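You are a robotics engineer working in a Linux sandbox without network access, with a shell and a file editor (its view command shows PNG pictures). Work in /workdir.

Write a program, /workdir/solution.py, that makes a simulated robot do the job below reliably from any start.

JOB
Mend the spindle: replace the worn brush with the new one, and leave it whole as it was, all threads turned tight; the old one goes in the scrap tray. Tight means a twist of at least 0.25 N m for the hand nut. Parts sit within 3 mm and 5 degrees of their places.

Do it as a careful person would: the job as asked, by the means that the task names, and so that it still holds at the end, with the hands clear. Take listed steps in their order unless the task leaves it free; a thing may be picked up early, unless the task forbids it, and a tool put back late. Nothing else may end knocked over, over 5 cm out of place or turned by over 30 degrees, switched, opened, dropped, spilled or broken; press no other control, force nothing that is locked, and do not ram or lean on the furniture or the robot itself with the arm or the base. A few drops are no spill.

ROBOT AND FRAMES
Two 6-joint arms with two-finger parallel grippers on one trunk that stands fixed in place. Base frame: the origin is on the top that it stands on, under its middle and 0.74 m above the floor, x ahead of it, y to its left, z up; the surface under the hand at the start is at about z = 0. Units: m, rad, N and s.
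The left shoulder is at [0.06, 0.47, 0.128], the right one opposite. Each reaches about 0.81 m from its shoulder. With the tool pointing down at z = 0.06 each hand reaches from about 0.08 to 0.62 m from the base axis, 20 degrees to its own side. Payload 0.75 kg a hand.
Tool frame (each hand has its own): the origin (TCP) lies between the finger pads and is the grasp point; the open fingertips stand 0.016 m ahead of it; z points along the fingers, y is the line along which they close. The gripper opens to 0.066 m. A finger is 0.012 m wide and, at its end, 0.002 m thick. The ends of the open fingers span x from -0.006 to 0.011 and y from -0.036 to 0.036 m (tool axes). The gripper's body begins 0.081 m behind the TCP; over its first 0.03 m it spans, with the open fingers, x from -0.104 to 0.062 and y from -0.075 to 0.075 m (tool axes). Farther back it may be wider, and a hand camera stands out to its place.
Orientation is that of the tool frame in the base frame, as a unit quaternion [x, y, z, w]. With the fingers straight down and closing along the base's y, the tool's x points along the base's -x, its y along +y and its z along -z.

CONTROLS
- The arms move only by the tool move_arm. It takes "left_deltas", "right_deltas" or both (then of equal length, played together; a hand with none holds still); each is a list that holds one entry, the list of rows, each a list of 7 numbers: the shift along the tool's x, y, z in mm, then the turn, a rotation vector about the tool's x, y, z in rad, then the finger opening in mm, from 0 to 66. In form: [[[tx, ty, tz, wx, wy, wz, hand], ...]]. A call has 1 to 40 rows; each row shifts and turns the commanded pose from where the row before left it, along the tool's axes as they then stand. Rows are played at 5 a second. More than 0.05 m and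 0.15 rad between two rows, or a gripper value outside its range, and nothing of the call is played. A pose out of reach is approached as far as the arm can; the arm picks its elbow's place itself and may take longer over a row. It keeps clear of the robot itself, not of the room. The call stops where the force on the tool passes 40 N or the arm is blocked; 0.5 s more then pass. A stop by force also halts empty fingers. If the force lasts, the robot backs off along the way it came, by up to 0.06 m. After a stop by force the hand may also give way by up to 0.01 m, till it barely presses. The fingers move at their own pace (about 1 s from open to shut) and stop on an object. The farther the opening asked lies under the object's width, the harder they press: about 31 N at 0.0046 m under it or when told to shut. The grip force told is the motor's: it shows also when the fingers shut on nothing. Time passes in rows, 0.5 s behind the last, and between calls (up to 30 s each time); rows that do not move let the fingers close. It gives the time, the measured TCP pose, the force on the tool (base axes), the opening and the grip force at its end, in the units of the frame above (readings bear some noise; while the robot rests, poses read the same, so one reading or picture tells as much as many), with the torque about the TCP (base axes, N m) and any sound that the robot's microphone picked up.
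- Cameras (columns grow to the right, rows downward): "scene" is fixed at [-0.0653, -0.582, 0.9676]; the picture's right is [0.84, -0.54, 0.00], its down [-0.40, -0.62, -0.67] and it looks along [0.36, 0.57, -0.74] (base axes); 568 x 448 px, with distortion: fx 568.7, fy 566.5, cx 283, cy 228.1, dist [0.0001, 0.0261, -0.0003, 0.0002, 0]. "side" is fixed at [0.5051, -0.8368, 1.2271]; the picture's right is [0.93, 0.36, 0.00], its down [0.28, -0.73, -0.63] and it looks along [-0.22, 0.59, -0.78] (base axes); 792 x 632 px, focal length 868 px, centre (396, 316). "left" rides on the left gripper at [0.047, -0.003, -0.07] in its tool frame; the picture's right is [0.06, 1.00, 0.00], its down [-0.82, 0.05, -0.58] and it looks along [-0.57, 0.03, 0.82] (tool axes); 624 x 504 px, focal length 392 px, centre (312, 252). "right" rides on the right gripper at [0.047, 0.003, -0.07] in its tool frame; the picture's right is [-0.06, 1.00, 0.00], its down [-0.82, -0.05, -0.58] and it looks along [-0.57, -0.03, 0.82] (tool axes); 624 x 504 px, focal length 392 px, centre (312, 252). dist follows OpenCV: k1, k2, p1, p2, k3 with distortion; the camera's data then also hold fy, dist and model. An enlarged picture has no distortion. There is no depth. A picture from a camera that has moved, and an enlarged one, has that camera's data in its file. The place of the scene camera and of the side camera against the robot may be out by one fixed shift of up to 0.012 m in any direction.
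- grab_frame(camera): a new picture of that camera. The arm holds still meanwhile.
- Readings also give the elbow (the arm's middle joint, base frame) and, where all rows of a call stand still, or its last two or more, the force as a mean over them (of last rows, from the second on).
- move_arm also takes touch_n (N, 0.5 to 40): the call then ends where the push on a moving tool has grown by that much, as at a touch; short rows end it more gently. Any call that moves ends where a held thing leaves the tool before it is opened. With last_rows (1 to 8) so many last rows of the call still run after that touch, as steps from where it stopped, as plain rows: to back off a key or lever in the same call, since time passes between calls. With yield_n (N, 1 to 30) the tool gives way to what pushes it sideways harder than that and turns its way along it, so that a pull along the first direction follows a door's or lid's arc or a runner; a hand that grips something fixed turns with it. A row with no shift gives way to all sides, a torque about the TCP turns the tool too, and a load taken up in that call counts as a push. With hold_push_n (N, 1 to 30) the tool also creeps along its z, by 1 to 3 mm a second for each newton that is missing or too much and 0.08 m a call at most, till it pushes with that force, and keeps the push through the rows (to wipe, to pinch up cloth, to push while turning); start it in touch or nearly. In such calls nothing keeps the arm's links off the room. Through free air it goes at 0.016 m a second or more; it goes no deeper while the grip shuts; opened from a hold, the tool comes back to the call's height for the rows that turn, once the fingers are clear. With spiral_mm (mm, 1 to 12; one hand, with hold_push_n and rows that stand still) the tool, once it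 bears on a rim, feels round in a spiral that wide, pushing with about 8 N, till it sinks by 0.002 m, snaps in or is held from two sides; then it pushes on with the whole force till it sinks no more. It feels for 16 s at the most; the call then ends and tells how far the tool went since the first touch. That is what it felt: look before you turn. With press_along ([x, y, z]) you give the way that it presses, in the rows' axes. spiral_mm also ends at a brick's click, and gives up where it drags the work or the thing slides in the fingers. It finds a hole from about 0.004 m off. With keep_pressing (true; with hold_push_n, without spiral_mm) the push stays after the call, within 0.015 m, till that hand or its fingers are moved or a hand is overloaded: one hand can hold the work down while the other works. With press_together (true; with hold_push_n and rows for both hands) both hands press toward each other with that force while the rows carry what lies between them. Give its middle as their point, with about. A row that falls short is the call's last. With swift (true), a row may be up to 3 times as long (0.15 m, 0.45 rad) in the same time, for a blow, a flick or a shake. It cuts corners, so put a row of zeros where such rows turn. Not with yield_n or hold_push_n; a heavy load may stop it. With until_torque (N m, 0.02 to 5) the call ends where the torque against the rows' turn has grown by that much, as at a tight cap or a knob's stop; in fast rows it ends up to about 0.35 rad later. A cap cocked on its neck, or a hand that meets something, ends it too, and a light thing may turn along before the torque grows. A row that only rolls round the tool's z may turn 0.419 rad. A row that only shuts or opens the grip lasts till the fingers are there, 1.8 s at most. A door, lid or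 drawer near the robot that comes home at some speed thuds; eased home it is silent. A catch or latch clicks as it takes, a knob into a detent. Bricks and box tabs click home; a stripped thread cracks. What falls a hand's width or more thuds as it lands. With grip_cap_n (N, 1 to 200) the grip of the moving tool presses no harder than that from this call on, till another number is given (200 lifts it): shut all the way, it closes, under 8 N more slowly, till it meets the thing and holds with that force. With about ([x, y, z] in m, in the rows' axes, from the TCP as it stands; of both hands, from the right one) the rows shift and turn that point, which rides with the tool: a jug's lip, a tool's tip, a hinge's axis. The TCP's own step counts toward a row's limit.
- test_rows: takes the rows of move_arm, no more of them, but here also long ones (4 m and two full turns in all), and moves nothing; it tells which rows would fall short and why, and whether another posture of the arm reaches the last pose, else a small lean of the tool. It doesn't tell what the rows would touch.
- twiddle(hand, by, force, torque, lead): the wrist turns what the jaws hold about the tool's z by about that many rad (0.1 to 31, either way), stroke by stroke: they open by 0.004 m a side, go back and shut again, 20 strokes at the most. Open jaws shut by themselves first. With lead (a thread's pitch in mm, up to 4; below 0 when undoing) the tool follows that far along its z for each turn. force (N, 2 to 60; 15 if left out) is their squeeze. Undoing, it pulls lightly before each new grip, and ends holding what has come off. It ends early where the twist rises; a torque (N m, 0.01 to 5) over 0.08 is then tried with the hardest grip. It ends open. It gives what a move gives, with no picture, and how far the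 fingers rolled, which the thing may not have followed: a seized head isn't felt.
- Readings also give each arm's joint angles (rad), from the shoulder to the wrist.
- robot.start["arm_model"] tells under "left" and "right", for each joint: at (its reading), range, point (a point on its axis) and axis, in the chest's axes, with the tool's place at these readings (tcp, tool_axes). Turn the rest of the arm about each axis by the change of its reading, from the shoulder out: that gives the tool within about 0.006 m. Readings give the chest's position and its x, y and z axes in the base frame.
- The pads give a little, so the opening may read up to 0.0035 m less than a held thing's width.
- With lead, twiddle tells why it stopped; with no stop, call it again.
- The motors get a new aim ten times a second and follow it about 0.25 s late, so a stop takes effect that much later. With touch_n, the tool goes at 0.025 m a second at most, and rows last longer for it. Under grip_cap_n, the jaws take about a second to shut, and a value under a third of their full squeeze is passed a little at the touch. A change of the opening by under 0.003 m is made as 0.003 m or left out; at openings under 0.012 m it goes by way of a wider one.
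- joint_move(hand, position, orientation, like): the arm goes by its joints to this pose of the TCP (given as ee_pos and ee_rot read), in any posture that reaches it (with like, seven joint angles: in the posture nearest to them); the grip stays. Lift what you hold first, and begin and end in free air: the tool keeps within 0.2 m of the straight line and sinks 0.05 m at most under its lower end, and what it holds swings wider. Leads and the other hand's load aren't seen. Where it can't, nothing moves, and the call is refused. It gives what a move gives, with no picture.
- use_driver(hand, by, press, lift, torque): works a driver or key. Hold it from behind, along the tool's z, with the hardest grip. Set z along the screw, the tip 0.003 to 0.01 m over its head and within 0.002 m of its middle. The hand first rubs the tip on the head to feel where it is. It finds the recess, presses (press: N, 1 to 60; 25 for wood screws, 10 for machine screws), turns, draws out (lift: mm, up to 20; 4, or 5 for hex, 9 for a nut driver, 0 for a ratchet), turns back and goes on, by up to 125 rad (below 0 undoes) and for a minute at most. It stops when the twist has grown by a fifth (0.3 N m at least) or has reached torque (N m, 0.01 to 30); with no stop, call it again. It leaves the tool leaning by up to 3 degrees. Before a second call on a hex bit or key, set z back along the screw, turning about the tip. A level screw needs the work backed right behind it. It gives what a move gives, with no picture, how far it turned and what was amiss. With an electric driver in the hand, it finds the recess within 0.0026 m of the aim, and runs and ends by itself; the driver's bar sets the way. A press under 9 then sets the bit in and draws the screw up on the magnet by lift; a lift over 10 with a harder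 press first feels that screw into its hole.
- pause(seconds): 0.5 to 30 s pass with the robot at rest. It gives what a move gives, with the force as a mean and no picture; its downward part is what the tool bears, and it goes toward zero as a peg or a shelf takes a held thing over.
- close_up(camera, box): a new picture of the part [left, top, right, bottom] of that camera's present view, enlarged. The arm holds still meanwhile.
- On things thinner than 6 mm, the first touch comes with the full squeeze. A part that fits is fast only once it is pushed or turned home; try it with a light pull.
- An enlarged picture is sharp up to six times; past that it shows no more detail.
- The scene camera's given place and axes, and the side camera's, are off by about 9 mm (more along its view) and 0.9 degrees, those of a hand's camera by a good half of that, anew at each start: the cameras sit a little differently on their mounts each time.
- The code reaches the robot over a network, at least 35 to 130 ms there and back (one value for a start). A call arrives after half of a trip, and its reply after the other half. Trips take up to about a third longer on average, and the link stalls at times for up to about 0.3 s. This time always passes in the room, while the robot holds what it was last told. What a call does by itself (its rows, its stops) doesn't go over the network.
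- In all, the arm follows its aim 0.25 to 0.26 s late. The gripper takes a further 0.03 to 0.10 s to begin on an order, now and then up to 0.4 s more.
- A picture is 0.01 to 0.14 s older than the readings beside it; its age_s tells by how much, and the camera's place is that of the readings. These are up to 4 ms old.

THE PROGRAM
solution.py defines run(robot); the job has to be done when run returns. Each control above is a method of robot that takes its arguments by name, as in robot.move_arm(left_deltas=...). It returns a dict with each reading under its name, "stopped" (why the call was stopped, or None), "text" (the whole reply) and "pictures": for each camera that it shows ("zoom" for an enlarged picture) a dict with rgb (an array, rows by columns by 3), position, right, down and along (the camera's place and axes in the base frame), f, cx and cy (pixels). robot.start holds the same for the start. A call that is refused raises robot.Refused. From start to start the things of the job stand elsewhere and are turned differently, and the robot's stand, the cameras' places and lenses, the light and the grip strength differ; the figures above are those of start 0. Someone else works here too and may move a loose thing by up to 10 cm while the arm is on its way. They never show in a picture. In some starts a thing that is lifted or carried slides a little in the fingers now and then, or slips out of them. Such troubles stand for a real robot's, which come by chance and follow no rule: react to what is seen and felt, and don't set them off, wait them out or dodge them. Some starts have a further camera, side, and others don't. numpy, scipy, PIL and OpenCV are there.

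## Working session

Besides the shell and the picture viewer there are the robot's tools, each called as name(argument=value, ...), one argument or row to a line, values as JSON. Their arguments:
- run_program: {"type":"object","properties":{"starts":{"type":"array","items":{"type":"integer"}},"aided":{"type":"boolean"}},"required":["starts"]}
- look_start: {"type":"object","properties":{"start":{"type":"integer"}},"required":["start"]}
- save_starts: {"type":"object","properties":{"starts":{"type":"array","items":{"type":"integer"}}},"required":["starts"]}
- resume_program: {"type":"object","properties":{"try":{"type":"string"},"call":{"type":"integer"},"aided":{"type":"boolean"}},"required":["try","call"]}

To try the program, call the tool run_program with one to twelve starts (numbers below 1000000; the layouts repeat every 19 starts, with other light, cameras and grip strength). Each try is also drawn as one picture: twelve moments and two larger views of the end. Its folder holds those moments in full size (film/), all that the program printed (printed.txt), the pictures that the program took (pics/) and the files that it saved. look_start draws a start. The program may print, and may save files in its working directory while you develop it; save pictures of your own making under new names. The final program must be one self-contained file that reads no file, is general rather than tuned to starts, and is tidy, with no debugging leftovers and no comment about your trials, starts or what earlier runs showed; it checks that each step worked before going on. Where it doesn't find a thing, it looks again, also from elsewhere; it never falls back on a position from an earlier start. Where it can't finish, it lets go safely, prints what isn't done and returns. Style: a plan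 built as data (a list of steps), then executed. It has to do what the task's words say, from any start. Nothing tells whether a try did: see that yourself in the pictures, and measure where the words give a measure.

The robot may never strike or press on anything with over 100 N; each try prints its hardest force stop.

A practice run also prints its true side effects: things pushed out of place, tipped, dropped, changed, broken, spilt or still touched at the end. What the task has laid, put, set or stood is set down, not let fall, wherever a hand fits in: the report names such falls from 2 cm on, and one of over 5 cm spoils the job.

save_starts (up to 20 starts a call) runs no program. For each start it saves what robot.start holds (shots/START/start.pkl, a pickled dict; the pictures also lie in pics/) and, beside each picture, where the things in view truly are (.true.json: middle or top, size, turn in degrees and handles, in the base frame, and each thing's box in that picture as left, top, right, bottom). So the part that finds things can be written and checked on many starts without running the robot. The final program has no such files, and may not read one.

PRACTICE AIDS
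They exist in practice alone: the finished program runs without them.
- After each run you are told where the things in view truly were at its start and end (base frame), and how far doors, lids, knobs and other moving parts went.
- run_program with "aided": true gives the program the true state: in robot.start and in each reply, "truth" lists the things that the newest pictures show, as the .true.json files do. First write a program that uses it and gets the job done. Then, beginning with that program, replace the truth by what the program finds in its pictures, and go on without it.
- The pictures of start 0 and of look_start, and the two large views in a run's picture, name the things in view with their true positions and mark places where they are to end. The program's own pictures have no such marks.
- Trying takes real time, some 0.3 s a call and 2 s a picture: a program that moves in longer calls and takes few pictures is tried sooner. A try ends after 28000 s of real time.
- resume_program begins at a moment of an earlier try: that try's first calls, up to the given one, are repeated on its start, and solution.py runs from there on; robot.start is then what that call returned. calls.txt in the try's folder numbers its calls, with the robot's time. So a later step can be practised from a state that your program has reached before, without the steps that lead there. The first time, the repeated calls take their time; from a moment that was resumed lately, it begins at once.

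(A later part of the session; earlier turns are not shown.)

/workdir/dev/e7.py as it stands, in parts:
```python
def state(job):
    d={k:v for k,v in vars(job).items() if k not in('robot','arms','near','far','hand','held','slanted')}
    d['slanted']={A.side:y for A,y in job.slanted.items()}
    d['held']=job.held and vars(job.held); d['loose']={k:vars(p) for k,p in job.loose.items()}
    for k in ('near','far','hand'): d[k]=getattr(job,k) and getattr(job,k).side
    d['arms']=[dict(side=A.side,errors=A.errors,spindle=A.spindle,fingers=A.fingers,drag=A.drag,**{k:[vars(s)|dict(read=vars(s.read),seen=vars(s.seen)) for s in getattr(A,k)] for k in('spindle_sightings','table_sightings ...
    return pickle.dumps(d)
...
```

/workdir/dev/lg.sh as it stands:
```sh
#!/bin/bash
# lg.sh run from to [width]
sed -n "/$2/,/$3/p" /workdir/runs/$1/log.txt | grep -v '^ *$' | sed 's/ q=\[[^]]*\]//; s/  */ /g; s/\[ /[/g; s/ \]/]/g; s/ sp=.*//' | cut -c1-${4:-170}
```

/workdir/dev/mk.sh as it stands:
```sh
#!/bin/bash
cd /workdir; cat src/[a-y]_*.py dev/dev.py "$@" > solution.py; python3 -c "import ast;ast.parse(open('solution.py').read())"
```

run_program(
  starts=[0,1,3,5,7,9,10,18],
  aided=true,
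)

```text
start 0: the program ran to its end; ended at 0 s after 0 calls; force stops 0; side effects: none; picture: runs/041_start0/film.png
truly, at the start (base frame, m): new brush middle [0.178, -0.146, 0.016], turned 81.0 degrees; felt disc middle [0.28, 0.2, 0.1], turned -90.0 degrees; cotton mop middle [0.28, 0.2, 0.131], turned -90.0 degrees; clamp flange middle [0.28, 0.2, 0.155], turned -90.0 degrees; hand nut middle [0.28, 0.2, 0.174], turned -90.0 degrees; worn brush middle [0.28, 0.2, 0.056], turned -90.0 degrees; scrap tray top [0.44, -0.175, 0.004], turned -90.0 degrees; leaflet middle [0.546, 0.352, 0.133], turned -78.0 degrees
truly, at the end (base frame, m): new brush middle [0.178, -0.146, 0.016], turned 81.0 degrees; felt disc middle [0.28, 0.2, 0.1], turned -90.0 degrees; cotton mop middle [0.28, 0.2, 0.131], turned -90.0 degrees; clamp flange middle [0.28, 0.2, 0.155], turned -90.0 degrees; hand nut middle [0.28, 0.2, 0.174], turned -90.0 degrees; worn brush middle [0.28, 0.2, 0.056], turned -90.0 degrees; scrap tray top [0.44, -0.175, 0.004], turned -90.0 degrees; leaflet middle [0.546, 0.352, 0.133], turned -78.0 degrees
CRASH PicklingError("Can't pickle <class '<run_path>.Solid'>: import of module '<run_path>' failed")

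start 1: the program ran to its end; ended at 0 s after 0 calls; force stops 0; side effects: none; picture: runs/041_start1/film.png
truly, at the start (base frame, m): new brush middle [0.124, -0.074, 0.016], turned 75.0 degrees; felt disc middle [0.23, 0.15, 0.1], turned -90.0 degrees; cotton mop middle [0.23, 0.15, 0.131], turned -90.0 degrees; clamp flange middle [0.23, 0.15, 0.155], turned -90.0 degrees; hand nut middle [0.23, 0.15, 0.174], turned -90.0 degrees; worn brush middle [0.23, 0.15, 0.056], turned -90.0 degrees; scrap tray top [0.39, -0.225, 0.004], turned -90.0 degrees; leaflet middle [0.491, 0.306, 0.133], turned -71.0 degrees; scrap tray middle [0.39, -0.225, 0.013], turned -90.0 degrees
truly, at the end (base frame, m): new brush middle [0.124, -0.074, 0.016], turned 75.0 degrees; felt disc middle [0.23, 0.15, 0.1], turned -90.0 degrees; cotton mop middle [0.23, 0.15, 0.131], turned -90.0 degrees; clamp flange middle [0.23, 0.15, 0.155], turned -90.0 degrees; hand nut middle [0.23, 0.15, 0.174], turned -90.0 degrees; worn brush middle [0.23, 0.15, 0.056], turned -90.0 degrees; scrap tray top [0.39, -0.225, 0.004], turned -90.0 degrees; leaflet middle [0.491, 0.306, 0.133], turned -71.0 degrees; scrap tray middle [0.39, -0.225, 0.013], turned -90.0 degrees
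CRASH PicklingError("Can't pickle <class '<run_path>.Solid'>: import of module '<run_path>' failed")

start 3: the program ran to its end; ended at 0 s after 0 calls; force stops 0; side effects: none; picture: runs/041_start3/film.png
truly, at the start (base frame, m): new brush middle [0.285, -0.194, 0.016], turned 135.0 degrees; felt disc middle [0.28, 0.15, 0.1], turned -90.0 degrees; cotton mop middle [0.28, 0.15, 0.131], turned -90.0 degrees; clamp flange middle [0.28, 0.15, 0.155], turned -90.0 degrees; hand nut middle [0.28, 0.15, 0.174], turned -90.0 degrees; worn brush middle [0.28, 0.15, 0.056], turned -90.0 degrees; scrap tray top [0.316, -0.014, 0.004], turned -75.0 degrees; scrap tray middle [0.316, -0.014, 0.013], turned -75.0 degrees; leaflet middle [0.592, 0.16, 0.133], turned -96.0 degrees
truly, at the end (base frame, m): new brush middle [0.285, -0.194, 0.016], turned 135.0 degrees; felt disc middle [0.28, 0.15, 0.1], turned -90.0 degrees; cotton mop middle [0.28, 0.15, 0.131], turned -90.0 degrees; clamp flange middle [0.28, 0.15, 0.155], turned -90.0 degrees; hand nut middle [0.28, 0.15, 0.174], turned -90.0 degrees; worn brush middle [0.28, 0.15, 0.056], turned -90.0 degrees; scrap tray top [0.316, -0.014, 0.004], turned -75.0 degrees; scrap tray middle [0.316, -0.014, 0.013], turned -75.0 degrees; leaflet middle [0.592, 0.16, 0.133], turned -96.0 degrees
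CRASH PicklingError("Can't pickle <class '<run_path>.Solid'>: import of module '<run_path>' failed")

start 5: the program ran to its end; ended at 0 s after 0 calls; force stops 0; side effects: none; picture: runs/041_start5/film.png
truly, at the start (base frame, m): new brush middle [0.212, 0.074, 0.016], turned -5.0 degrees; felt disc middle [0.28, 0.2, 0.1], turned -90.0 degrees; cotton mop middle [0.28, 0.2, 0.131], turned -90.0 degrees; clamp flange middle [0.28, 0.2, 0.155], turned -90.0 degrees; hand nut middle [0.28, 0.2, 0.174], turned -90.0 degrees; worn brush middle [0.28, 0.2, 0.056], turned -90.0 degrees; scrap tray top [0.254, -0.217, 0.004], turned -52.0 degrees; leaflet middle [0.586, 0.333, 0.133], turned -108.0 degrees; scrap tray middle [0.254, -0.217, 0.013], turned -52.0 degrees
truly, at the end (base frame, m): new brush middle [0.212, 0.074, 0.016], turned -5.0 degrees; felt disc middle [0.28, 0.2, 0.1], turned -90.0 degrees; cotton mop middle [0.28, 0.2, 0.131], turned -90.0 degrees; clamp flange middle [0.28, 0.2, 0.155], turned -90.0 degrees; hand nut middle [0.28, 0.2, 0.174], turned -90.0 degrees; worn brush middle [0.28, 0.2, 0.056], turned -90.0 degrees; scrap tray top [0.254, -0.217, 0.004], turned -52.0 degrees; leaflet middle [0.586, 0.333, 0.133], turned -108.0 degrees; scrap tray middle [0.254, -0.217, 0.013], turned -52.0 degrees
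CRASH PicklingError("Can't pickle <class '<run_path>.Solid'>: import of module '<run_path>' failed")

start 7: the program ran to its end; ended at 0 s after 0 calls; force stops 0; side effects: none; picture: runs/041_start7/film.png
truly, at the start (base frame, m): new brush middle [0.319, -0.258, 0.016], turned -3.0 degrees; felt disc middle [0.28, 0.1, 0.1], turned -90.0 degrees; cotton mop middle [0.28, 0.1, 0.131], turned -90.0 degrees; clamp flange middle [0.28, 0.1, 0.155], turned -90.0 degrees; hand nut middle [0.28, 0.1, 0.174], turned -90.0 degrees; worn brush middle [0.28, 0.1, 0.056], turned -90.0 degrees; scrap tray top [0.234, -0.073, 0.004], turned -137.0 degrees; scrap tray middle [0.234, -0.073, 0.013], turned -137.0 degrees; leaflet middle [0.544, -0.014, 0.133], turned -103.0 degrees
truly, at the end (base frame, m): new brush middle [0.319, -0.258, 0.016], turned -3.0 degrees; felt disc middle [0.28, 0.1, 0.1], turned -90.0 degrees; cotton mop middle [0.28, 0.1, 0.131], turned -90.0 degrees; clamp flange middle [0.28, 0.1, 0.155], turned -90.0 degrees; hand nut middle [0.28, 0.1, 0.174], turned -90.0 degrees; worn brush middle [0.28, 0.1, 0.056], turned -90.0 degrees; scrap tray top [0.234, -0.073, 0.004], turned -137.0 degrees; scrap tray middle [0.234, -0.073, 0.013], turned -137.0 degrees; leaflet middle [0.544, -0.014, 0.133], turned -103.0 degrees
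CRASH PicklingError("Can't pickle <class '<run_path>.Solid'>: import of module '<run_path>' failed")

start 9: the program ran to its end; ended at 0 s after 0 calls; force stops 0; side effects: none; picture: runs/041_start9/film.png
truly, at the start (base frame, m): new brush middle [0.235, -0.048, 0.016], turned -58.0 degrees; felt disc middle [0.28, 0.15, 0.1], turned -90.0 degrees; cotton mop middle [0.28, 0.15, 0.131], turned -90.0 degrees; clamp flange middle [0.28, 0.15, 0.155], turned -90.0 degrees; hand nut middle [0.28, 0.15, 0.174], turned -90.0 degrees; worn brush middle [0.28, 0.15, 0.056], turned -90.0 degrees; scrap tray top [0.315, -0.267, 0.004], turned 39.0 degrees; leaflet middle [0.505, 0.173, 0.133], turned -108.0 degrees; scrap tray middle [0.315, -0.267, 0.013], turned 39.0 degrees
truly, at the end (base frame, m): new brush middle [0.235, -0.048, 0.016], turned -58.0 degrees; felt disc middle [0.28, 0.15, 0.1], turned -90.0 degrees; cotton mop middle [0.28, 0.15, 0.131], turned -90.0 degrees; clamp flange middle [0.28, 0.15, 0.155], turned -90.0 degrees; hand nut middle [0.28, 0.15, 0.174], turned -90.0 degrees; worn brush middle [0.28, 0.15, 0.056], turned -90.0 degrees; scrap tray top [0.315, -0.267, 0.004], turned 39.0 degrees; leaflet middle [0.505, 0.173, 0.133], turned -108.0 degrees; scrap tray middle [0.315, -0.267, 0.013], turned 39.0 degrees
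CRASH PicklingError("Can't pickle <class '<run_path>.Solid'>: import of module '<run_path>' failed")

start 10: the program ran to its end; ended at 0 s after 0 calls; force stops 0; side effects: none; picture: runs/041_start10/film.png
truly, at the start (base frame, m): new brush middle [0.215, -0.02, 0.016], turned -83.0 degrees; felt disc middle [0.18, 0.15, 0.1], turned -90.0 degrees; cotton mop middle [0.18, 0.15, 0.131], turned -90.0 degrees; clamp flange middle [0.18, 0.15, 0.155], turned -90.0 degrees; hand nut middle [0.18, 0.15, 0.174], turned -90.0 degrees; worn brush middle [0.18, 0.15, 0.056], turned -90.0 degrees; scrap tray top [0.143, -0.256, 0.004], turned -18.0 degrees; leaflet middle [0.509, 0.25, 0.133], turned -86.0 degrees; scrap tray middle [0.143, -0.256, 0.013], turned -18.0 degrees
truly, at the end (base frame, m): new brush middle [0.215, -0.02, 0.016], turned -83.0 degrees; felt disc middle [0.18, 0.15, 0.1], turned -90.0 degrees; cotton mop middle [0.18, 0.15, 0.131], turned -90.0 degrees; clamp flange middle [0.18, 0.15, 0.155], turned -90.0 degrees; hand nut middle [0.18, 0.15, 0.174], turned -90.0 degrees; worn brush middle [0.18, 0.15, 0.056], turned -90.0 degrees; scrap tray top [0.143, -0.256, 0.004], turned -18.0 degrees; leaflet middle [0.509, 0.25, 0.133], turned -86.0 degrees; scrap tray middle [0.143, -0.256, 0.013], turned -18.0 degrees
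CRASH PicklingError("Can't pickle <class '<run_path>.Solid'>: import of module '<run_path>' failed")

start 18: the program ran to its end; ended at 0 s after 0 calls; force stops 0; side effects: none; picture: runs/041_start18/film.png
truly, at the start (base frame, m): new brush middle [0.21, -0.09, 0.016], turned 79.0 degrees; felt disc middle [0.28, 0.15, 0.1], turned -90.0 degrees; cotton mop middle [0.28, 0.15, 0.131], turned -90.0 degrees; clamp flange middle [0.28, 0.15, 0.155], turned -90.0 degrees; hand nut middle [0.28, 0.15, 0.174], turned -90.0 degrees; worn brush middle [0.28, 0.15, 0.056], turned -90.0 degrees; scrap tray top [0.44, -0.225, 0.004], turned -90.0 degrees; leaflet middle [0.505, 0.18, 0.133], turned -76.0 degrees; scrap tray middle [0.44, -0.225, 0.013], turned -90.0 degrees
truly, at the end (base frame, m): new brush middle [0.21, -0.09, 0.016], turned 79.0 degrees; felt disc middle [0.28, 0.15, 0.1], turned -90.0 degrees; cotton mop middle [0.28, 0.15, 0.131], turned -90.0 degrees; clamp flange middle [0.28, 0.15, 0.155], turned -90.0 degrees; hand nut middle [0.28, 0.15, 0.174], turned -90.0 degrees; worn brush middle [0.28, 0.15, 0.056], turned -90.0 degrees; scrap tray top [0.44, -0.225, 0.004], turned -90.0 degrees; leaflet middle [0.505, 0.18, 0.133], turned -76.0 degrees; scrap tray middle [0.44, -0.225, 0.013], turned -90.0 degrees
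CRASH PicklingError("Can't pickle <class '<run_path>.Solid'>: import of module '<run_path>' failed")
```

```bash
cd /workdir && sed -i "s/if k not in('robot','arms',/if k not in('robot','body','arms',/" dev/e7.py && dev/mk.sh dev/e7.py dev/e13.py
```

```text
(no output)
```

run_program(
  starts=[0,1,3,5,7,9,10,18],
  aided=true,
)

```text
start 0: the program ran to its end; ended at 762 s after 315 calls; force stops 0; side effects: none; picture: runs/042_start0/film.png
truly, at the start (base frame, m): new brush middle [0.178, -0.146, 0.016], turned 81.0 degrees; felt disc middle [0.28, 0.2, 0.1], turned -90.0 degrees; cotton mop middle [0.28, 0.2, 0.131], turned -90.0 degrees; clamp flange middle [0.28, 0.2, 0.155], turned -90.0 degrees; hand nut middle [0.28, 0.2, 0.174], turned -90.0 degrees; worn brush middle [0.28, 0.2, 0.056], turned -90.0 degrees; scrap tray top [0.44, -0.175, 0.004], turned -90.0 degrees; leaflet middle [0.546, 0.352, 0.133], turned -78.0 degrees
truly, at the end (base frame, m): new brush middle [0.178, -0.146, 0.016], turned 81.0 degrees; spacer middle [0.137, 0.042, 0.007], turned 174.0 degrees; felt disc middle [0.354, 0.675, 0.016], turned -5.0 degrees; cotton mop middle [0.218, 0.661, 0.016], turned 12.0 degrees; clamp flange middle [0.285, 0.569, 0.009], turned 43.0 degrees; hand nut middle [0.295, 0.414, 0.011], turned -81.0 degrees; worn brush middle [0.28, 0.2, 0.056], turned -91.0 degrees; scrap tray top [0.44, -0.175, 0.004], turned -90.0 degrees; scrap tray middle [0.44, -0.175, 0.013], turned -90.0 degrees
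DROP hand nut -> ([169, 593, 11], 0, 164)
Trying to take off the hand nut: staged. @90
DROP clamp flange -> ([241, 505, 9], 180, 184)
Trying to take off the clamp flange: staged. @145
DROP spacer -> ([162, 619, 19], 90, 181)
Trying to take off the spacer: staged. @242
Trying to take off the spacer: the left hand can't reach [0.17 0.05 0.06]. @268
The spindle is mended. @315

start 1: the program ran to its end; ended at 743 s after 307 calls; force stops 0; side effects: none; picture: runs/042_start1/film.png
truly, at the start (base frame, m): new brush middle [0.124, -0.074, 0.016], turned 75.0 degrees; felt disc middle [0.23, 0.15, 0.1], turned -90.0 degrees; cotton mop middle [0.23, 0.15, 0.131], turned -90.0 degrees; clamp flange middle [0.23, 0.15, 0.155], turned -90.0 degrees; hand nut middle [0.23, 0.15, 0.174], turned -90.0 degrees; worn brush middle [0.23, 0.15, 0.056], turned -90.0 degrees; scrap tray top [0.39, -0.225, 0.004], turned -90.0 degrees; leaflet middle [0.491, 0.306, 0.133], turned -71.0 degrees; scrap tray middle [0.39, -0.225, 0.013], turned -90.0 degrees
truly, at the end (base frame, m): 
DROP hand nut -> ([184, 501, 19], 90, 128)
Trying to take off the hand nut: staged. @87
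DROP clamp flange -> ([204, 499, 9], 0, 147)
Trying to take off the clamp flange: staged. @159
DROP spacer -> ([196, 505, 19], 90, 140)
Trying to take off the spacer: staged. @241
The spindle is mended. @307

start 3: the program ran to its end; ended at 616 s after 279 calls; force stops 0; side effects: none; picture: runs/042_start3/film.png
truly, at the start (base frame, m): new brush middle [0.285, -0.194, 0.016], turned 135.0 degrees; felt disc middle [0.28, 0.15, 0.1], turned -90.0 degrees; cotton mop middle [0.28, 0.15, 0.131], turned -90.0 degrees; clamp flange middle [0.28, 0.15, 0.155], turned -90.0 degrees; hand nut middle [0.28, 0.15, 0.174], turned -90.0 degrees; worn brush middle [0.28, 0.15, 0.056], turned -90.0 degrees; scrap tray top [0.316, -0.014, 0.004], turned -75.0 degrees; scrap tray middle [0.316, -0.014, 0.013], turned -75.0 degrees; leaflet middle [0.592, 0.16, 0.133], turned -96.0 degrees
truly, at the end (base frame, m): new brush middle [0.285, -0.194, 0.016], turned 135.0 degrees; spacer middle [0.453, 0.526, 0.007], turned -105.0 degrees; felt disc middle [0.286, 0.577, 0.016], turned -6.0 degrees; cotton mop middle [0.392, 0.381, 0.016], turned -48.0 degrees; clamp flange middle [0.313, 0.462, 0.009], turned -24.0 degrees; hand nut middle [0.29, 0.361, 0.011], turned 41.0 degrees; worn brush middle [0.28, 0.15, 0.056], turned -91.0 degrees; scrap tray top [0.316, -0.014, 0.004], turned -75.0 degrees; leaflet middle [0.592, 0.16, 0.133], turned -96.0 degrees
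DROP hand nut -> ([195, 508, 11], 0, 140)
Trying to take off the hand nut: staged. @90
Trying to take off the hand nut: the fingers did not close on the hand nut. @119
DROP clamp flange -> ([167, 555, 9], 0, 137)
Trying to take off the clamp flange: staged. @152
DROP spacer -> None
Trying to take off the spacer: staged. @240
The spindle is mended. @279

start 5: the program ran to its end; ended at 592 s after 260 calls; force stops 0; side effects: none; picture: runs/042_start5/film.png
truly, at the start (base frame, m): new brush middle [0.212, 0.074, 0.016], turned -5.0 degrees; felt disc middle [0.28, 0.2, 0.1], turned -90.0 degrees; cotton mop middle [0.28, 0.2, 0.131], turned -90.0 degrees; clamp flange middle [0.28, 0.2, 0.155], turned -90.0 degrees; hand nut middle [0.28, 0.2, 0.174], turned -90.0 degrees; worn brush middle [0.28, 0.2, 0.056], turned -90.0 degrees; scrap tray top [0.254, -0.217, 0.004], turned -52.0 degrees; leaflet middle [0.586, 0.333, 0.133], turned -108.0 degrees; scrap tray middle [0.254, -0.217, 0.013], turned -52.0 degrees
truly, at the end (base frame, m): new brush middle [0.212, 0.074, 0.016], turned -5.0 degrees; spacer middle [0.386, 0.711, 0.007], turned -75.0 degrees; felt disc middle [0.418, 0.556, 0.016], turned -24.0 degrees; cotton mop middle [0.258, 0.621, 0.016], turned 0.0 degrees; clamp flange middle [0.309, 0.516, 0.009], turned 6.0 degrees; hand nut middle [0.304, 0.412, 0.011], turned -36.0 degrees; worn brush middle [0.28, 0.2, 0.056], turned -90.0 degrees; scrap tray top [0.254, -0.217, 0.004], turned -52.0 degrees; scrap tray middle [0.254, -0.217, 0.013], turned -52.0 degrees; leaflet middle [0.586, 0.333, 0.133], turned -108.0 degrees
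DROP hand nut -> ([206, 539, 11], 0, 162)
Trying to take off the hand nut: staged. @86
DROP clamp flange -> ([197, 481, 9], 0, 138)
Trying to take off the clamp flange: staged. @138
DROP spacer -> ([189, 561, 7], 180, 158)
Trying to take off the spacer: staged. @224
The spindle is mended. @260

start 7: the program ran to its end; ended at 827 s after 342 calls; force stops 0; side effects: bf flange was dropped, not set down; bf spacer was dropped, not set down; picture: runs/042_start7/film.png
truly, at the start (base frame, m): new brush middle [0.319, -0.258, 0.016], turned -3.0 degrees; felt disc middle [0.28, 0.1, 0.1], turned -90.0 degrees; cotton mop middle [0.28, 0.1, 0.131], turned -90.0 degrees; clamp flange middle [0.28, 0.1, 0.155], turned -90.0 degrees; hand nut middle [0.28, 0.1, 0.174], turned -90.0 degrees; worn brush middle [0.28, 0.1, 0.056], turned -90.0 degrees; scrap tray top [0.234, -0.073, 0.004], turned -137.0 degrees; scrap tray middle [0.234, -0.073, 0.013], turned -137.0 degrees; leaflet middle [0.544, -0.014, 0.133], turned -103.0 degrees
truly, at the end (base frame, m): new brush middle [0.319, -0.258, 0.016], turned -3.0 degrees; spacer middle [0.446, 0.426, 0.007], turned 176.0 degrees; felt disc middle [0.153, 0.258, 0.016], turned -96.0 degrees; cotton mop middle [0.353, 0.3, 0.016], turned -60.0 degrees; clamp flange middle [0.29, 0.397, 0.009], turned 118.0 degrees; hand nut middle [0.239, 0.306, 0.011], turned 70.0 degrees; worn brush middle [0.28, 0.101, 0.056], turned -90.0 degrees; scrap tray top [0.234, -0.073, 0.004], turned -137.0 degrees; scrap tray middle [0.234, -0.073, 0.013], turned -137.0 degrees; leaflet middle [0.544, -0.014, 0.133], turned -103.0 degrees
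DROP hand nut -> ([221, 477, 11], 0, 161)
Trying to take off the hand nut: staged. @89
DROP clamp flange -> None
Trying to take off the clamp flange: staged. @142
Trying to take off the clamp flange: the left hand can't reach [0.38 0.32 0.24]. @172
Trying to take off the clamp flange: the left hand can't reach [0.38 0.32 0.24]. @204
Trying to take off the clamp flange: the clamp flange slipped out of the fingers. @234
DROP spacer -> None
Trying to take off the spacer: staged. @308
Trying to take off the spacer: the spacer slipped out of the fingers. @322
The spindle is mended. @342

start 9: the program ran to its end; ended at 1788 s after 552 calls; force stops 0; side effects: bf spacer is still touched; picture: runs/042_start9/film.png
truly, at the start (base frame, m): new brush middle [0.235, -0.048, 0.016], turned -58.0 degrees; felt disc middle [0.28, 0.15, 0.1], turned -90.0 degrees; cotton mop middle [0.28, 0.15, 0.131], turned -90.0 degrees; clamp flange middle [0.28, 0.15, 0.155], turned -90.0 degrees; hand nut middle [0.28, 0.15, 0.174], turned -90.0 degrees; worn brush middle [0.28, 0.15, 0.056], turned -90.0 degrees; scrap tray top [0.315, -0.267, 0.004], turned 39.0 degrees; leaflet middle [0.505, 0.173, 0.133], turned -108.0 degrees; scrap tray middle [0.315, -0.267, 0.013], turned 39.0 degrees
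truly, at the end (base frame, m): new brush middle [0.235, -0.048, 0.016], turned -58.0 degrees; spacer middle [0.149, 0.492, 0.102], turned -80.0 degrees; felt disc middle [0.394, 0.518, 0.016], turned -27.0 degrees; cotton mop middle [0.267, 0.576, 0.016], turned -8.0 degrees; clamp flange middle [0.293, 0.461, 0.009], turned 165.0 degrees; hand nut middle [0.264, 0.353, 0.011], turned -97.0 degrees; worn brush middle [0.28, 0.15, 0.056], turned -90.0 degrees; scrap tray top [0.315, -0.267, 0.004], turned 39.0 degrees; scrap tray middle [0.315, -0.267, 0.013], turned 39.0 degrees
DROP hand nut -> ([166, 550, 19], 90, 133)
Trying to take off the hand nut: staged. @86
Trying to take off the hand nut: the hand nut slipped out of the fingers. @130
Trying to take off the hand nut: the hand nut slipped out of the fingers. @170
DROP clamp flange -> None
Trying to take off the clamp flange: staged. @225
DROP spacer -> ([149, 492, 102], 90, 92)
Trying to take off the spacer: staged. @323
Trying to take off the spacer: the spacer was not found. @356
Trying to take off the spacer: the spacer was not found. @388
Trying to take off the spacer: the spacer was not found. @420
Trying to take off the spacer: the spacer was not found. @454
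Trying to take off the spacer: the spacer was not found. @486
Trying to take off the spacer: the spacer was not found. @518
Trying to take off the spacer: the spacer was not found. @552
Not done: take off the spacer. @552

start 10: the program ran to its end; ended at 682 s after 293 calls; force stops 0; side effects: none; picture: runs/042_start10/film.png
truly, at the start (base frame, m): new brush middle [0.215, -0.02, 0.016], turned -83.0 degrees; felt disc middle [0.18, 0.15, 0.1], turned -90.0 degrees; cotton mop middle [0.18, 0.15, 0.131], turned -90.0 degrees; clamp flange middle [0.18, 0.15, 0.155], turned -90.0 degrees; hand nut middle [0.18, 0.15, 0.174], turned -90.0 degrees; worn brush middle [0.18, 0.15, 0.056], turned -90.0 degrees; scrap tray top [0.143, -0.256, 0.004], turned -18.0 degrees; leaflet middle [0.509, 0.25, 0.133], turned -86.0 degrees; scrap tray middle [0.143, -0.256, 0.013], turned -18.0 degrees
truly, at the end (base frame, m): new brush middle [0.215, -0.02, 0.016], turned -83.0 degrees; spacer middle [0.346, 0.744, 0.007], turned 165.0 degrees; felt disc middle [0.39, 0.592, 0.016], turned -1.0 degrees; cotton mop middle [0.186, 0.7, 0.016], turned 23.0 degrees; clamp flange middle [0.29, 0.535, 0.009], turned -6.0 degrees; hand nut middle [0.26, 0.347, 0.011], turned 82.0 degrees; worn brush middle [0.18, 0.15, 0.056], turned -90.0 degrees; scrap tray top [0.143, -0.256, 0.004], turned -18.0 degrees; scrap tray middle [0.143, -0.256, 0.013], turned -18.0 degrees
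DROP hand nut -> ([341, 627, 11], 180, 322)
Trying to take off the hand nut: staged. @88
DROP clamp flange -> ([201, 500, 9], 0, 144)
Trying to take off the clamp flange: staged. @154
DROP spacer -> ([168, 603, 19], 90, 171)
Trying to take off the spacer: staged. @240
The spindle is mended. @293

start 18: the program ran to its end; ended at 855 s after 336 calls; force stops 0; side effects: none; picture: runs/042_start18/film.png
truly, at the start (base frame, m): new brush middle [0.21, -0.09, 0.016], turned 79.0 degrees; felt disc middle [0.28, 0.15, 0.1], turned -90.0 degrees; cotton mop middle [0.28, 0.15, 0.131], turned -90.0 degrees; clamp flange middle [0.28, 0.15, 0.155], turned -90.0 degrees; hand nut middle [0.28, 0.15, 0.174], turned -90.0 degrees; worn brush middle [0.28, 0.15, 0.056], turned -90.0 degrees; scrap tray top [0.44, -0.225, 0.004], turned -90.0 degrees; leaflet middle [0.505, 0.18, 0.133], turned -76.0 degrees; scrap tray middle [0.44, -0.225, 0.013], turned -90.0 degrees
truly, at the end (base frame, m): 
DROP hand nut -> None
Trying to take off the hand nut: staged. @90
Trying to take off the hand nut: the fingers did not close on the hand nut. @134
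DROP clamp flange -> ([191, 491, 28], 54, 133)
Trying to take off the clamp flange: staged. @183
Trying to take off the clamp flange: the clamp flange is not where it lay. @216
DROP spacer -> ([212, 499, 7], 180, 155)
Trying to take off the spacer: staged. @300
The spindle is mended. @336
```

```bash
cd /workdir && dev/lg.sh 042_start7 'DROP clamp' 'call 240' 150 | head -130
```

```text
DROP clamp flange -> None
!! Trying to take off the clamp flange: staged. (call 142)
 L rise t=318 p=[223.6 585.2 242.] F=[0. -1. -3.] Tz=0.03 o=65.8 miss [0.2 0.2 0.] 0.3
 L travel t=320 p=[223.7 585.6 330.4] F=[-2. -1. -3.] Tz=0.02 o=65.8 miss [0.1 0.4 0.4] 0.3
 L travel t=330 p=[231.1 573.3 300.1] F=[0. 1. 1.] Tz=0.00 o=65.8 miss [0.2 -0.6 0.1] 0.4
 #29 identify like=0.87 up=-1.00 share=1.00 n=131 p=[214.8 563.1 20.] d=[-0.5 -1.4 20.] lean=[-1.28 0.12]
 L travel t=337 p=[226.6 569.1 103.6] F=[-0. -1. 2.] Tz=-0.03 o=65.8 miss [0.1 -1.3 0.6] 0.2
 #30 see_loose share=1.00 n=131 p=[213.8 562.3 15.6] d=[-1. -0.7 -4.4] lean=[-1.07 -0.24]
 #31 identify like=0.87 up=-1.00 share=1.00 n=131 p=[213.8 562.3 15.6] d=[-0.6 -0.8 12.6] lean=[-1.07 -0.24]
 L grasp t=345 p=[216.7 563.8 44.4] F=[3. 2. -1.] Tz=-0.04 o=65.8 miss [-0.2 -0.5 -1.4] 0.5
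 L grasp t=346 p=[217.1 564.7 32.2] F=[-0. 0. 2.] Tz=0.05 o=65.8 miss [0.2 0.3 1.4] 0.5
 L grasp t=347 p=[216.9 564.2 22.4] F=[1. 1. 2.] Tz=-0.01 o=65.8 miss [0. -0.2 -0.3] 0.3
 L grasp settle t=348 p=[216.6 564.1 20.] F=[-0. 0. 2.] Tz=-0.01 o=65.8 miss [-0.3 -0.2 -0.7] 0.3
 L close_on grip t=350 p=[216.9 564.3 19.7] F=[2. 1. 6.] Tz=0.01 o=56.5 
 L pull_out* t=351 p=[248.1 583. 48.] F=[-2. -3. -1.] Tz=0.02 o=56.5 miss [0.4 0.2 -0.6] 0.3
 L travel* t=362 p=[390.8 301.2 40.9] F=[1. 0. 1.] Tz=0.01 o=56.5 miss [0.8 1.1 0.9] 0.3
 L lower_onto* t=364 p=[390.4 300.2 14.4] F=[1. 0. 2.] Tz=-0.02 o=56.5 miss [0.4 0.2 -0.6] 0.2
 L bear_down* t=366 p=[389.8 300.5 6.4] F=[0. -0. 2.] Tz=-0.04 o=56.5 
 L bear_down* t=367 p=[389.8 300.4 -0.9] F=[1. 0. 2.] Tz=-0.01 o=56.5 
 L bear_down* t=369 p=[389.8 300.3 -0.9] F=[0. 1. 6.] Tz=-0.07 o=56.5 
 L let_go grip t=370 p=[393.8 300.3 19.5] F=[1. -0. 3.] Tz=-0.05 o=66.0 
 L let_go t=371 p=[392.9 300.1 42.2] F=[1. 0. -3.] Tz=0.02 o=66.0 miss [-1. -0.2 -2.3] 0.4
 L travel t=378 p=[358.1 344.3 93.1] F=[0. 0. 3.] Tz=0.02 o=66.0 miss [1.1 -0.2 1.] 0.2
 #32 see_loose share=0.98 n=169 p=[389.1 301.2 15.7] d=[-0.9 1. -1.3] lean=[-0.36 0.02]
 #33 identify like=0.76 up=-1.00 share=0.98 n=170 p=[389.1 301.2 15.7] d=[-0.6 0.9 15.7] lean=[-0.37 0.01]
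 L turn_over t=384 p=[364.7 333.6 49.6] F=[0. 1. 3.] Tz=0.02 o=66.0 miss [-0.1 -0. 1.4] 0.4
 L turn_over t=385 p=[372. 325.3 40.8] F=[-2. 1. 2.] Tz=-0.02 o=66.0 miss [1.2 -0.3 0.6] 0.3
 L turn_over t=386 p=[379.6 313.9 40.5] F=[-3. 1. 2.] Tz=-0.11 o=66.0 miss [-0.3 0.3 0.4] 0.4
 L turn_over grip t=388 p=[379.8 314. 39.6] F=[-3. 0. 1.] Tz=0.00 o=3.2 
 L turn_over t=390 p=[378.8 312.9 99.7] F=[0. 0. -5.] Tz=-0.06 o=3.2 miss [-1. -1.1 0.] 0.6
 L rise t=392 p=[378.5 312.7 289.6] F=[0. -1. -3.] Tz=0.11 o=3.2 miss [-0.3 -0.1 -0.4] 0.2
 L travel t=396 p=[283.8 356.4 300.1] F=[-3. 1. -4.] Tz=0.00 o=3.2 miss [1.7 0.8 0.1] 0.2
!! Trying to take off the clamp flange: the left hand can't reach [0.38 0.32 0.24]. (call 172)
 L regain grip t=398 p=[243.7 383.3 323.8] F=[3. -2. 2.] Tz=-0.02 o=66.0 
 heard: thud
 L travel t=400 p=[236.1 380.1 328.6] F=[1. -0. -2.] Tz=0.02 o=66.0 miss [-1.6 1.5 -1.4] 0.6
 L travel t=411 p=[259.3 473.8 330.8] F=[-2. -0. -3.] Tz=0.03 o=66.0 miss [-0.5 -1.3 0.8] 0.4
 L travel t=422 p=[191.1 620.1 299.1] F=[-2. -3. -3.] Tz=0.02 o=66.0 miss [0.5 -1.5 -0.9] 0.1
 #34 identify like=0.85 up=-1.00 share=1.00 n=131 p=[159.8 588.2 19.8] d=[-0.8 1.5 19.8] lean=[0.29 0.49]
 L travel t=430 p=[169.3 598.4 103.] F=[-0. -0. 2.] Tz=0.01 o=66.0 miss [0.3 -0.8 0.2] 0.2
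 #35 see_loose share=1.00 n=131 p=[158.5 586.9 15.5] d=[-1.3 -1.3 -4.3] lean=[-0.87 -0.61]
 #36 identify like=0.85 up=-1.00 share=1.00 n=131 p=[158.5 586.9 15.5] d=[-1.3 -1.4 12.7] lean=[-0.87 -0.61]
 L grasp t=438 p=[161.3 589.7 44.2] F=[3. 3. -0.] Tz=-0.01 o=66.0 miss [0.5 -0. -1.5] 0.8
 L grasp t=438 p=[160.7 589.6 32.1] F=[-0. 0. 3.] Tz=0.01 o=66.0 miss [-0.2 -0.2 1.4] 0.7
 L grasp t=440 p=[160.4 590.1 22.9] F=[1. -0. 2.] Tz=0.00 o=66.0 miss [-0.5 0.4 0.1] 0.1
 L grasp settle t=441 p=[160.3 590.1 20.2] F=[0. -1. 2.] Tz=0.01 o=66.0 miss [-0.5 0.3 -0.6] 0.1
 L close_on grip t=442 p=[160.2 590. 20.] F=[-0. 0. 5.] Tz=-0.03 o=56.8 
 L pull_out* t=444 p=[184.7 618.7 49.3] F=[-2. -2. -1.] Tz=0.03 o=56.8 miss [1. 0.9 0.8] 0.5
 L travel* t=457 p=[388.7 300.9 38.9] F=[0. -2. 0.] Tz=-0.02 o=56.5 miss [-1.2 0.8 -1.1] 0.3
 L lower_onto* t=458 p=[390.4 300.9 16.7] F=[1. 0. 2.] Tz=-0.01 o=56.5 miss [0.4 0.8 1.6] 0.4
 L bear_down* t=460 p=[390.2 301. 6.3] F=[0. -0. 1.] Tz=-0.01 o=56.5 
 L bear_down* t=462 p=[390.8 300.7 -0.8] F=[1. 0. 4.] Tz=-0.01 o=56.5 
 L bear_down* t=464 p=[390.8 300.8 -0.8] F=[3. -0. 8.] Tz=0.01 o=56.5 
 L let_go grip t=464 p=[394.2 301.1 20.5] F=[2. -0. 1.] Tz=-0.01 o=66.0 
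 L let_go t=466 p=[394.3 300.6 46.5] F=[1. 0. -4.] Tz=0.02 o=66.0 miss [0.1 -0.5 0.9] 0.2
 L travel t=472 p=[357.6 344.5 92.4] F=[1. 0. 2.] Tz=0.02 o=66.0 miss [-0.4 -0.4 0.1] 0.1
 #37 see_loose share=0.98 n=169 p=[389.5 301.7 15.7] d=[-1.5 0.9 -1.3] lean=[-0.34 -0.]
 #38 identify like=0.76 up=-1.00 share=0.98 n=169 p=[389.5 301.7 15.7] d=[-1.2 0.8 15.7] lean=[-0.34 -0.]
 L turn_over t=481 p=[366. 333.6 49.6] F=[1. -0. 3.] Tz=0.03 o=66.0 miss [0.8 -0.5 1.4] 0.4
 L turn_over t=482 p=[371.6 326.2 40.9] F=[-2. 1. 2.] Tz=-0.05 o=66.0 miss [0.4 0.1 0.8] 0.3
 L turn_over t=483 p=[380.6 314.1 40.6] F=[-3. 0. 2.] Tz=-0.14 o=66.0 miss [0.3 0. 0.5] 0.4
 L turn_over grip t=485 p=[381.2 313.3 40.3] F=[-2. 1. 1.] Tz=-0.08 o=3.2 
 L turn_over t=487 p=[380.1 314.4 101.] F=[2. -0. -5.] Tz=-0.07 o=2.9 miss [-1.1 1.1 0.7] 0.6
 L rise t=489 p=[378.4 314.8 289.8] F=[1. -0. -3.] Tz=0.10 o=2.9 miss [-1.6 0.4 -0.2] 0.3
 L travel t=493 p=[284.5 357.1 299.6] F=[-2. 1. -3.] Tz=0.01 o=2.9 miss [2.4 1.5 -0.4] 0.5
!! Trying to take off the clamp flange: the left hand can't reach [0.38 0.32 0.24]. (call 204)
 L regain grip t=496 p=[243.9 384.3 324.] F=[3. -1. 2.] Tz=-0.02 o=66.0 
 heard: thud
 L travel t=497 p=[236.4 379.9 328.5] F=[0. -0. -2.] Tz=0.01 o=66.0 miss [-1.6 0.8 -1.5] 0.4
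 L travel t=513 p=[260.1 475. 330.3] F=[-3. -0. -3.] Tz=-0.01 o=66.0 miss [0.3 -0.6 0.3] 0.4
 L travel t=528 p=[508.9 469.8 300.] F=[-5. 0. -3.] Tz=-0.03 o=66.0 miss [-1. -0.2 0.] 0.2
 #39 identify like=0.83 up=-1.00 share=0.97 n=172 p=[716.6 469.8 19.] d=[1.1 -0.1 19.] lean=[-0.05 -0.16]
 L travel t=543 p=[664. 452.4 95.8] F=[-0. -0. 2.] Tz=0.11 o=66.0 miss [0.4 -1.1 2.4] 0.4
 #40 see_loose share=1.00 n=165 p=[717.9 468.1 14.3] d=[1.2 -1.7 -4.7] lean=[-0.4 -0.18]
 #41 identify like=0.76 up=-1.00 share=1.00 n=165 p=[717.9 468.1 14.3] d=[1.3 -1.7 12.3] lean=[-0.4 -0.18]
 L turn_over t=552 p=[681. 454.8 47.2] F=[-5. 1. 2.] Tz=-0.07 o=66.0 miss [1.7 -1.4 0.2] 0.4
 L turn_over t=553 p=[688.7 461.5 39.1] F=[-6. 1. 1.] Tz=0.08 o=66.0 miss [-0.1 2.3 0.2] 0.5
 L turn_over t=554 p=[703. 463. 38.] F=[-6. 2. 2.] Tz=0.03 o=66.0 miss [-0.1 -0.6 -0.7] 0.3
 L turn_over grip t=556 p=[703.4 463. 37.5] F=[-4. 0. 2.] Tz=0.13 o=3.2 
 L turn_over t=558 p=[702.2 463.2 95.6] F=[2. 0. -4.] Tz=-0.11 o=3.2 miss [-1.2 0.2 -1.9] 0.3
 L rise t=560 p=[702.8 465.1 289.2] F=[0. -0. -3.] Tz=-0.06 o=3.2 miss [0.7 1.9 -0.8] 0.7
 L travel t=568 p=[281.7 357.9 299.4] F=[-2. 1. -3.] Tz=0.02 o=3.2 miss [-0.4 2.3 -0.6] 0.8
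 L travel t=573 p=[376.2 318.8 54.8] F=[0. -1. 2.] Tz=0.03 o=3.2 miss [0.3 0.1 0.8] 0.5
 L turn_over t=574 p=[375.3 317.8 33.9] F=[-0. 1. 3.] Tz=-0.03 o=3.2 miss [-0.6 -1. -0.1] 0.4
 L turn_over grip t=575 p=[375. 318.3 33.5] F=[1. -0. 2.] Tz=-0.02 o=29.2 
 L turn_over t=577 p=[354. 343.9 53.3] F=[3. -1. -3.] Tz=0.10 o=29.2 miss [-0.3 -2.1 -0.2] 0.3
 L turn_over grip t=578 p=[353.8 344.5 54.] F=[3. -0. -3.] Tz=0.09 o=66.0 
 GRIP clamp flange up=1 at [390. 300. 0.] axis [0. 0. 1.] -> left yaw-b -0.00 tilt 0 None cost 0.1
 L travel t=584 p=[373.1 311.4 99.8] F=[0. -0. 3.] Tz=0.03 o=66.0 miss [0.8 2.2 -0.2] 0.3
 #42 see_loose share=0.92 n=218 p=[399.7 288.8 -0.8] d=[9.7 -11.2 -0.8] lean=[-0. 0.17]
 L grasp t=586 p=[402.1 287.2 47.5] F=[-3. 2. 0.] Tz=-0.03 o=66.0 miss [0.6 -0.6 1.] 0.1
 L grasp t=587 p=[401.1 287.4 30.7] F=[1. -0. 2.] Tz=-0.06 o=66.0 miss [-0.5 -0.5 -0.8] 0.3
 L grasp t=588 p=[401. 288.1 23.] F=[0. 1. 1.] Tz=0.02 o=66.0 miss [-0.5 0.3 -0.5] 0.2
 L grasp settle t=589 p=[401.3 287.7 21.5] F=[-0. -0. 2.] Tz=0.06 o=66.0 miss [-0.2 -0.1 0.] 0.2
 L close_on grip t=590 p=[401.8 287.9 21.3] F=[-0. 0. 2.] Tz=-0.01 o=30.8 
 L pick_up* t=592 p=[400. 288.7 37.7] F=[-1. -0. -4.] Tz=0.00 o=30.8 miss [0.2 -0.2 -1.6] 0.2
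 L travel* t=594 p=[399.5 287.9 194.1] F=[1. -1. -2.] Tz=0.02 o=0.0 stopped in row 6 (left hand): the held thing left the tool; the commanded pose is 
 heard: thud | stopped in row 6 (left hand): the held thing left the tool; the commanded pose is now the measured one miss [109.4 -112.5 154.1] 10.1
!! Trying to take off the clamp flange: the clamp flange slipped out of the fingers. (call 234)
 L regain grip t=595 p=[401.5 286.9 216.2] F=[1. -0. 1.] Tz=-0.01 o=66.0 
 L rise t=596 p=[401.3 287.5 238.8] F=[-4. 2. -3.] Tz=0.01 o=66.0 miss [-0.2 0.7 -3.2] 0.5
 L travel t=599 p=[237.9 374.5 326.4] F=[2. -2. 2.] Tz=0.02 o=66.0 miss [1.8 -1.1 -3.6] 0.7
 L travel t=611 p=[317.9 338.9 301.3] F=[-3. 1. -3.] Tz=-0.06 o=66.0 miss [-0.5 -0.5 1.3] 0.4
 #43 identify like=0.87 up=1.00 share=0.87 n=208 p=[406.6 295.1 3.3] d=[-1. 0.9 3.3] lean=[0.05 0.16]
 GRIP clamp flange up=1 at [407. 296. 3.] axis [0. 0. 1.] -> left yaw-b 0.60 tilt 0 None cost 0.5
 L travel t=620 p=[387. 293. 104.2] F=[0. 0. 3.] Tz=0.01 o=66.0 miss [0.2 0. 1.3] 0.3
 #44 see_loose share=0.87 n=201 p=[407.6 295.5 -0.7] d=[0.9 -0.2 -3.6] lean=[-0.05 0.03]
 L grasp t=622 p=[409.1 294.1 45.3] F=[0. -0. 2.] Tz=0.01 o=66.0 miss [-0.4 -1.6 -1.2] 0.1
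 L grasp t=623 p=[410.1 295.5 31.2] F=[0. -0. 2.] Tz=-0.02 o=66.0 miss [0.7 -0.2 -0.3] 0.3
 L grasp t=624 p=[409.8 295.9 24.] F=[-0. -1. 2.] Tz=-0.03 o=66.0 miss [0.3 0.2 0.4] 0.4
 L grasp settle t=625 p=[408.7 296.3 19.8] F=[-4. 2. -0.] Tz=-0.01 o=66.0 miss [-0.8 0.6 -1.8] 0.4
 L grasp settle t=626 p=[409.7 296.2 20.9] F=[-1. 0. -2.] Tz=0.05 o=66.0 miss [0.2 0.5 -0.7] 0.2
 L close_on grip t=628 p=[409.9 295.6 21.3] F=[-2. 1. -1.] Tz=-0.02 o=31.0 
 L pick_up* t=629 p=[406.6 295.9 37.2] F=[0. -0. -3.] Tz=0.01 o=31.0 miss [-0.8 0.5 -2.2] 0.5
 L travel* t=633 p=[289.1 400.3 41.4] F=[-0. -1. 2.] Tz=-0.04 o=31.0 miss [-1. 0.3 1.4] 0.3
 L lower_onto* t=635 p=[290.5 400.4 14.2] F=[0. -1. 3.] Tz=-0.01 o=31.0 miss [0.6 0.4 -0.8] 0.2
 L bear_down* t=637 p=[290.8 400.5 8.3] F=[0. -0. 2.] Tz=-0.01 o=31.0 
 L bear_down* t=638 p=[291.1 400.6 2.] F=[0. -0. 2.] Tz=-0.04 o=31.0 
 L bear_down* t=640 p=[291. 400.3 -1.1] F=[-1. 0. 7.] Tz=-0.03 o=31.0 
 L bear_down* t=642 p=[290.4 400.5 -1.] F=[0. 0. 5.] Tz=-0.08 o=31.0 
 L let_go grip t=643 p=[292.8 399.8 20.7] F=[0. -0. 2.] Tz=-0.03 o=65.9 
 L let_go t=644 p=[293.7 399.5 45.8] F=[1. 0. -3.] Tz=0.06 o=65.9 miss [0.9 -0.3 0.1] 0.4
== 3 take off the cotton mop (call 257)
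 L travel@S t=649 p=[-11. 17.2 231.4] F=[-2. 4. -2.] Tz=0.02 o=65.9 miss [-0. -0. -0.6] 0.4
 #45 see_spindle share=0.81 n=451 p=[284.1 103.5 0.2] d=[1. -0.5 0.2] lean=[-0.15 0.22]
 #46 is_seated share=0.90 n=317 p=[283.8 103.9 115.7] d=[0. -0. -0.] lean=[-0.21 0.26]
 L grasp@S t=654 p=[0.4 -2. 175.2] F=[0. -0. 2.] Tz=-0.01 o=65.9 miss [-0.7 -0.3 -1.1] 0.3
 L grasp@S t=655 p=[1.4 -1.9 161.] F=[0. -1. 2.] Tz=-0.01 o=65.9 miss [0.3 -0.2 -0.3] 0.3
 L grasp@S t=656 p=[1. -1.5 153.6] F=[0. -0. 2.] Tz=-0.02 o=65.9 miss [-0. 0.2 0.3] 0.1
 L grasp settle@S t=657 p=[1.2 -1.4 151.5] F=[1. -0. 2.] Tz=0.00 o=65.9 miss [0.2 0.3 0.2] 0.1
```

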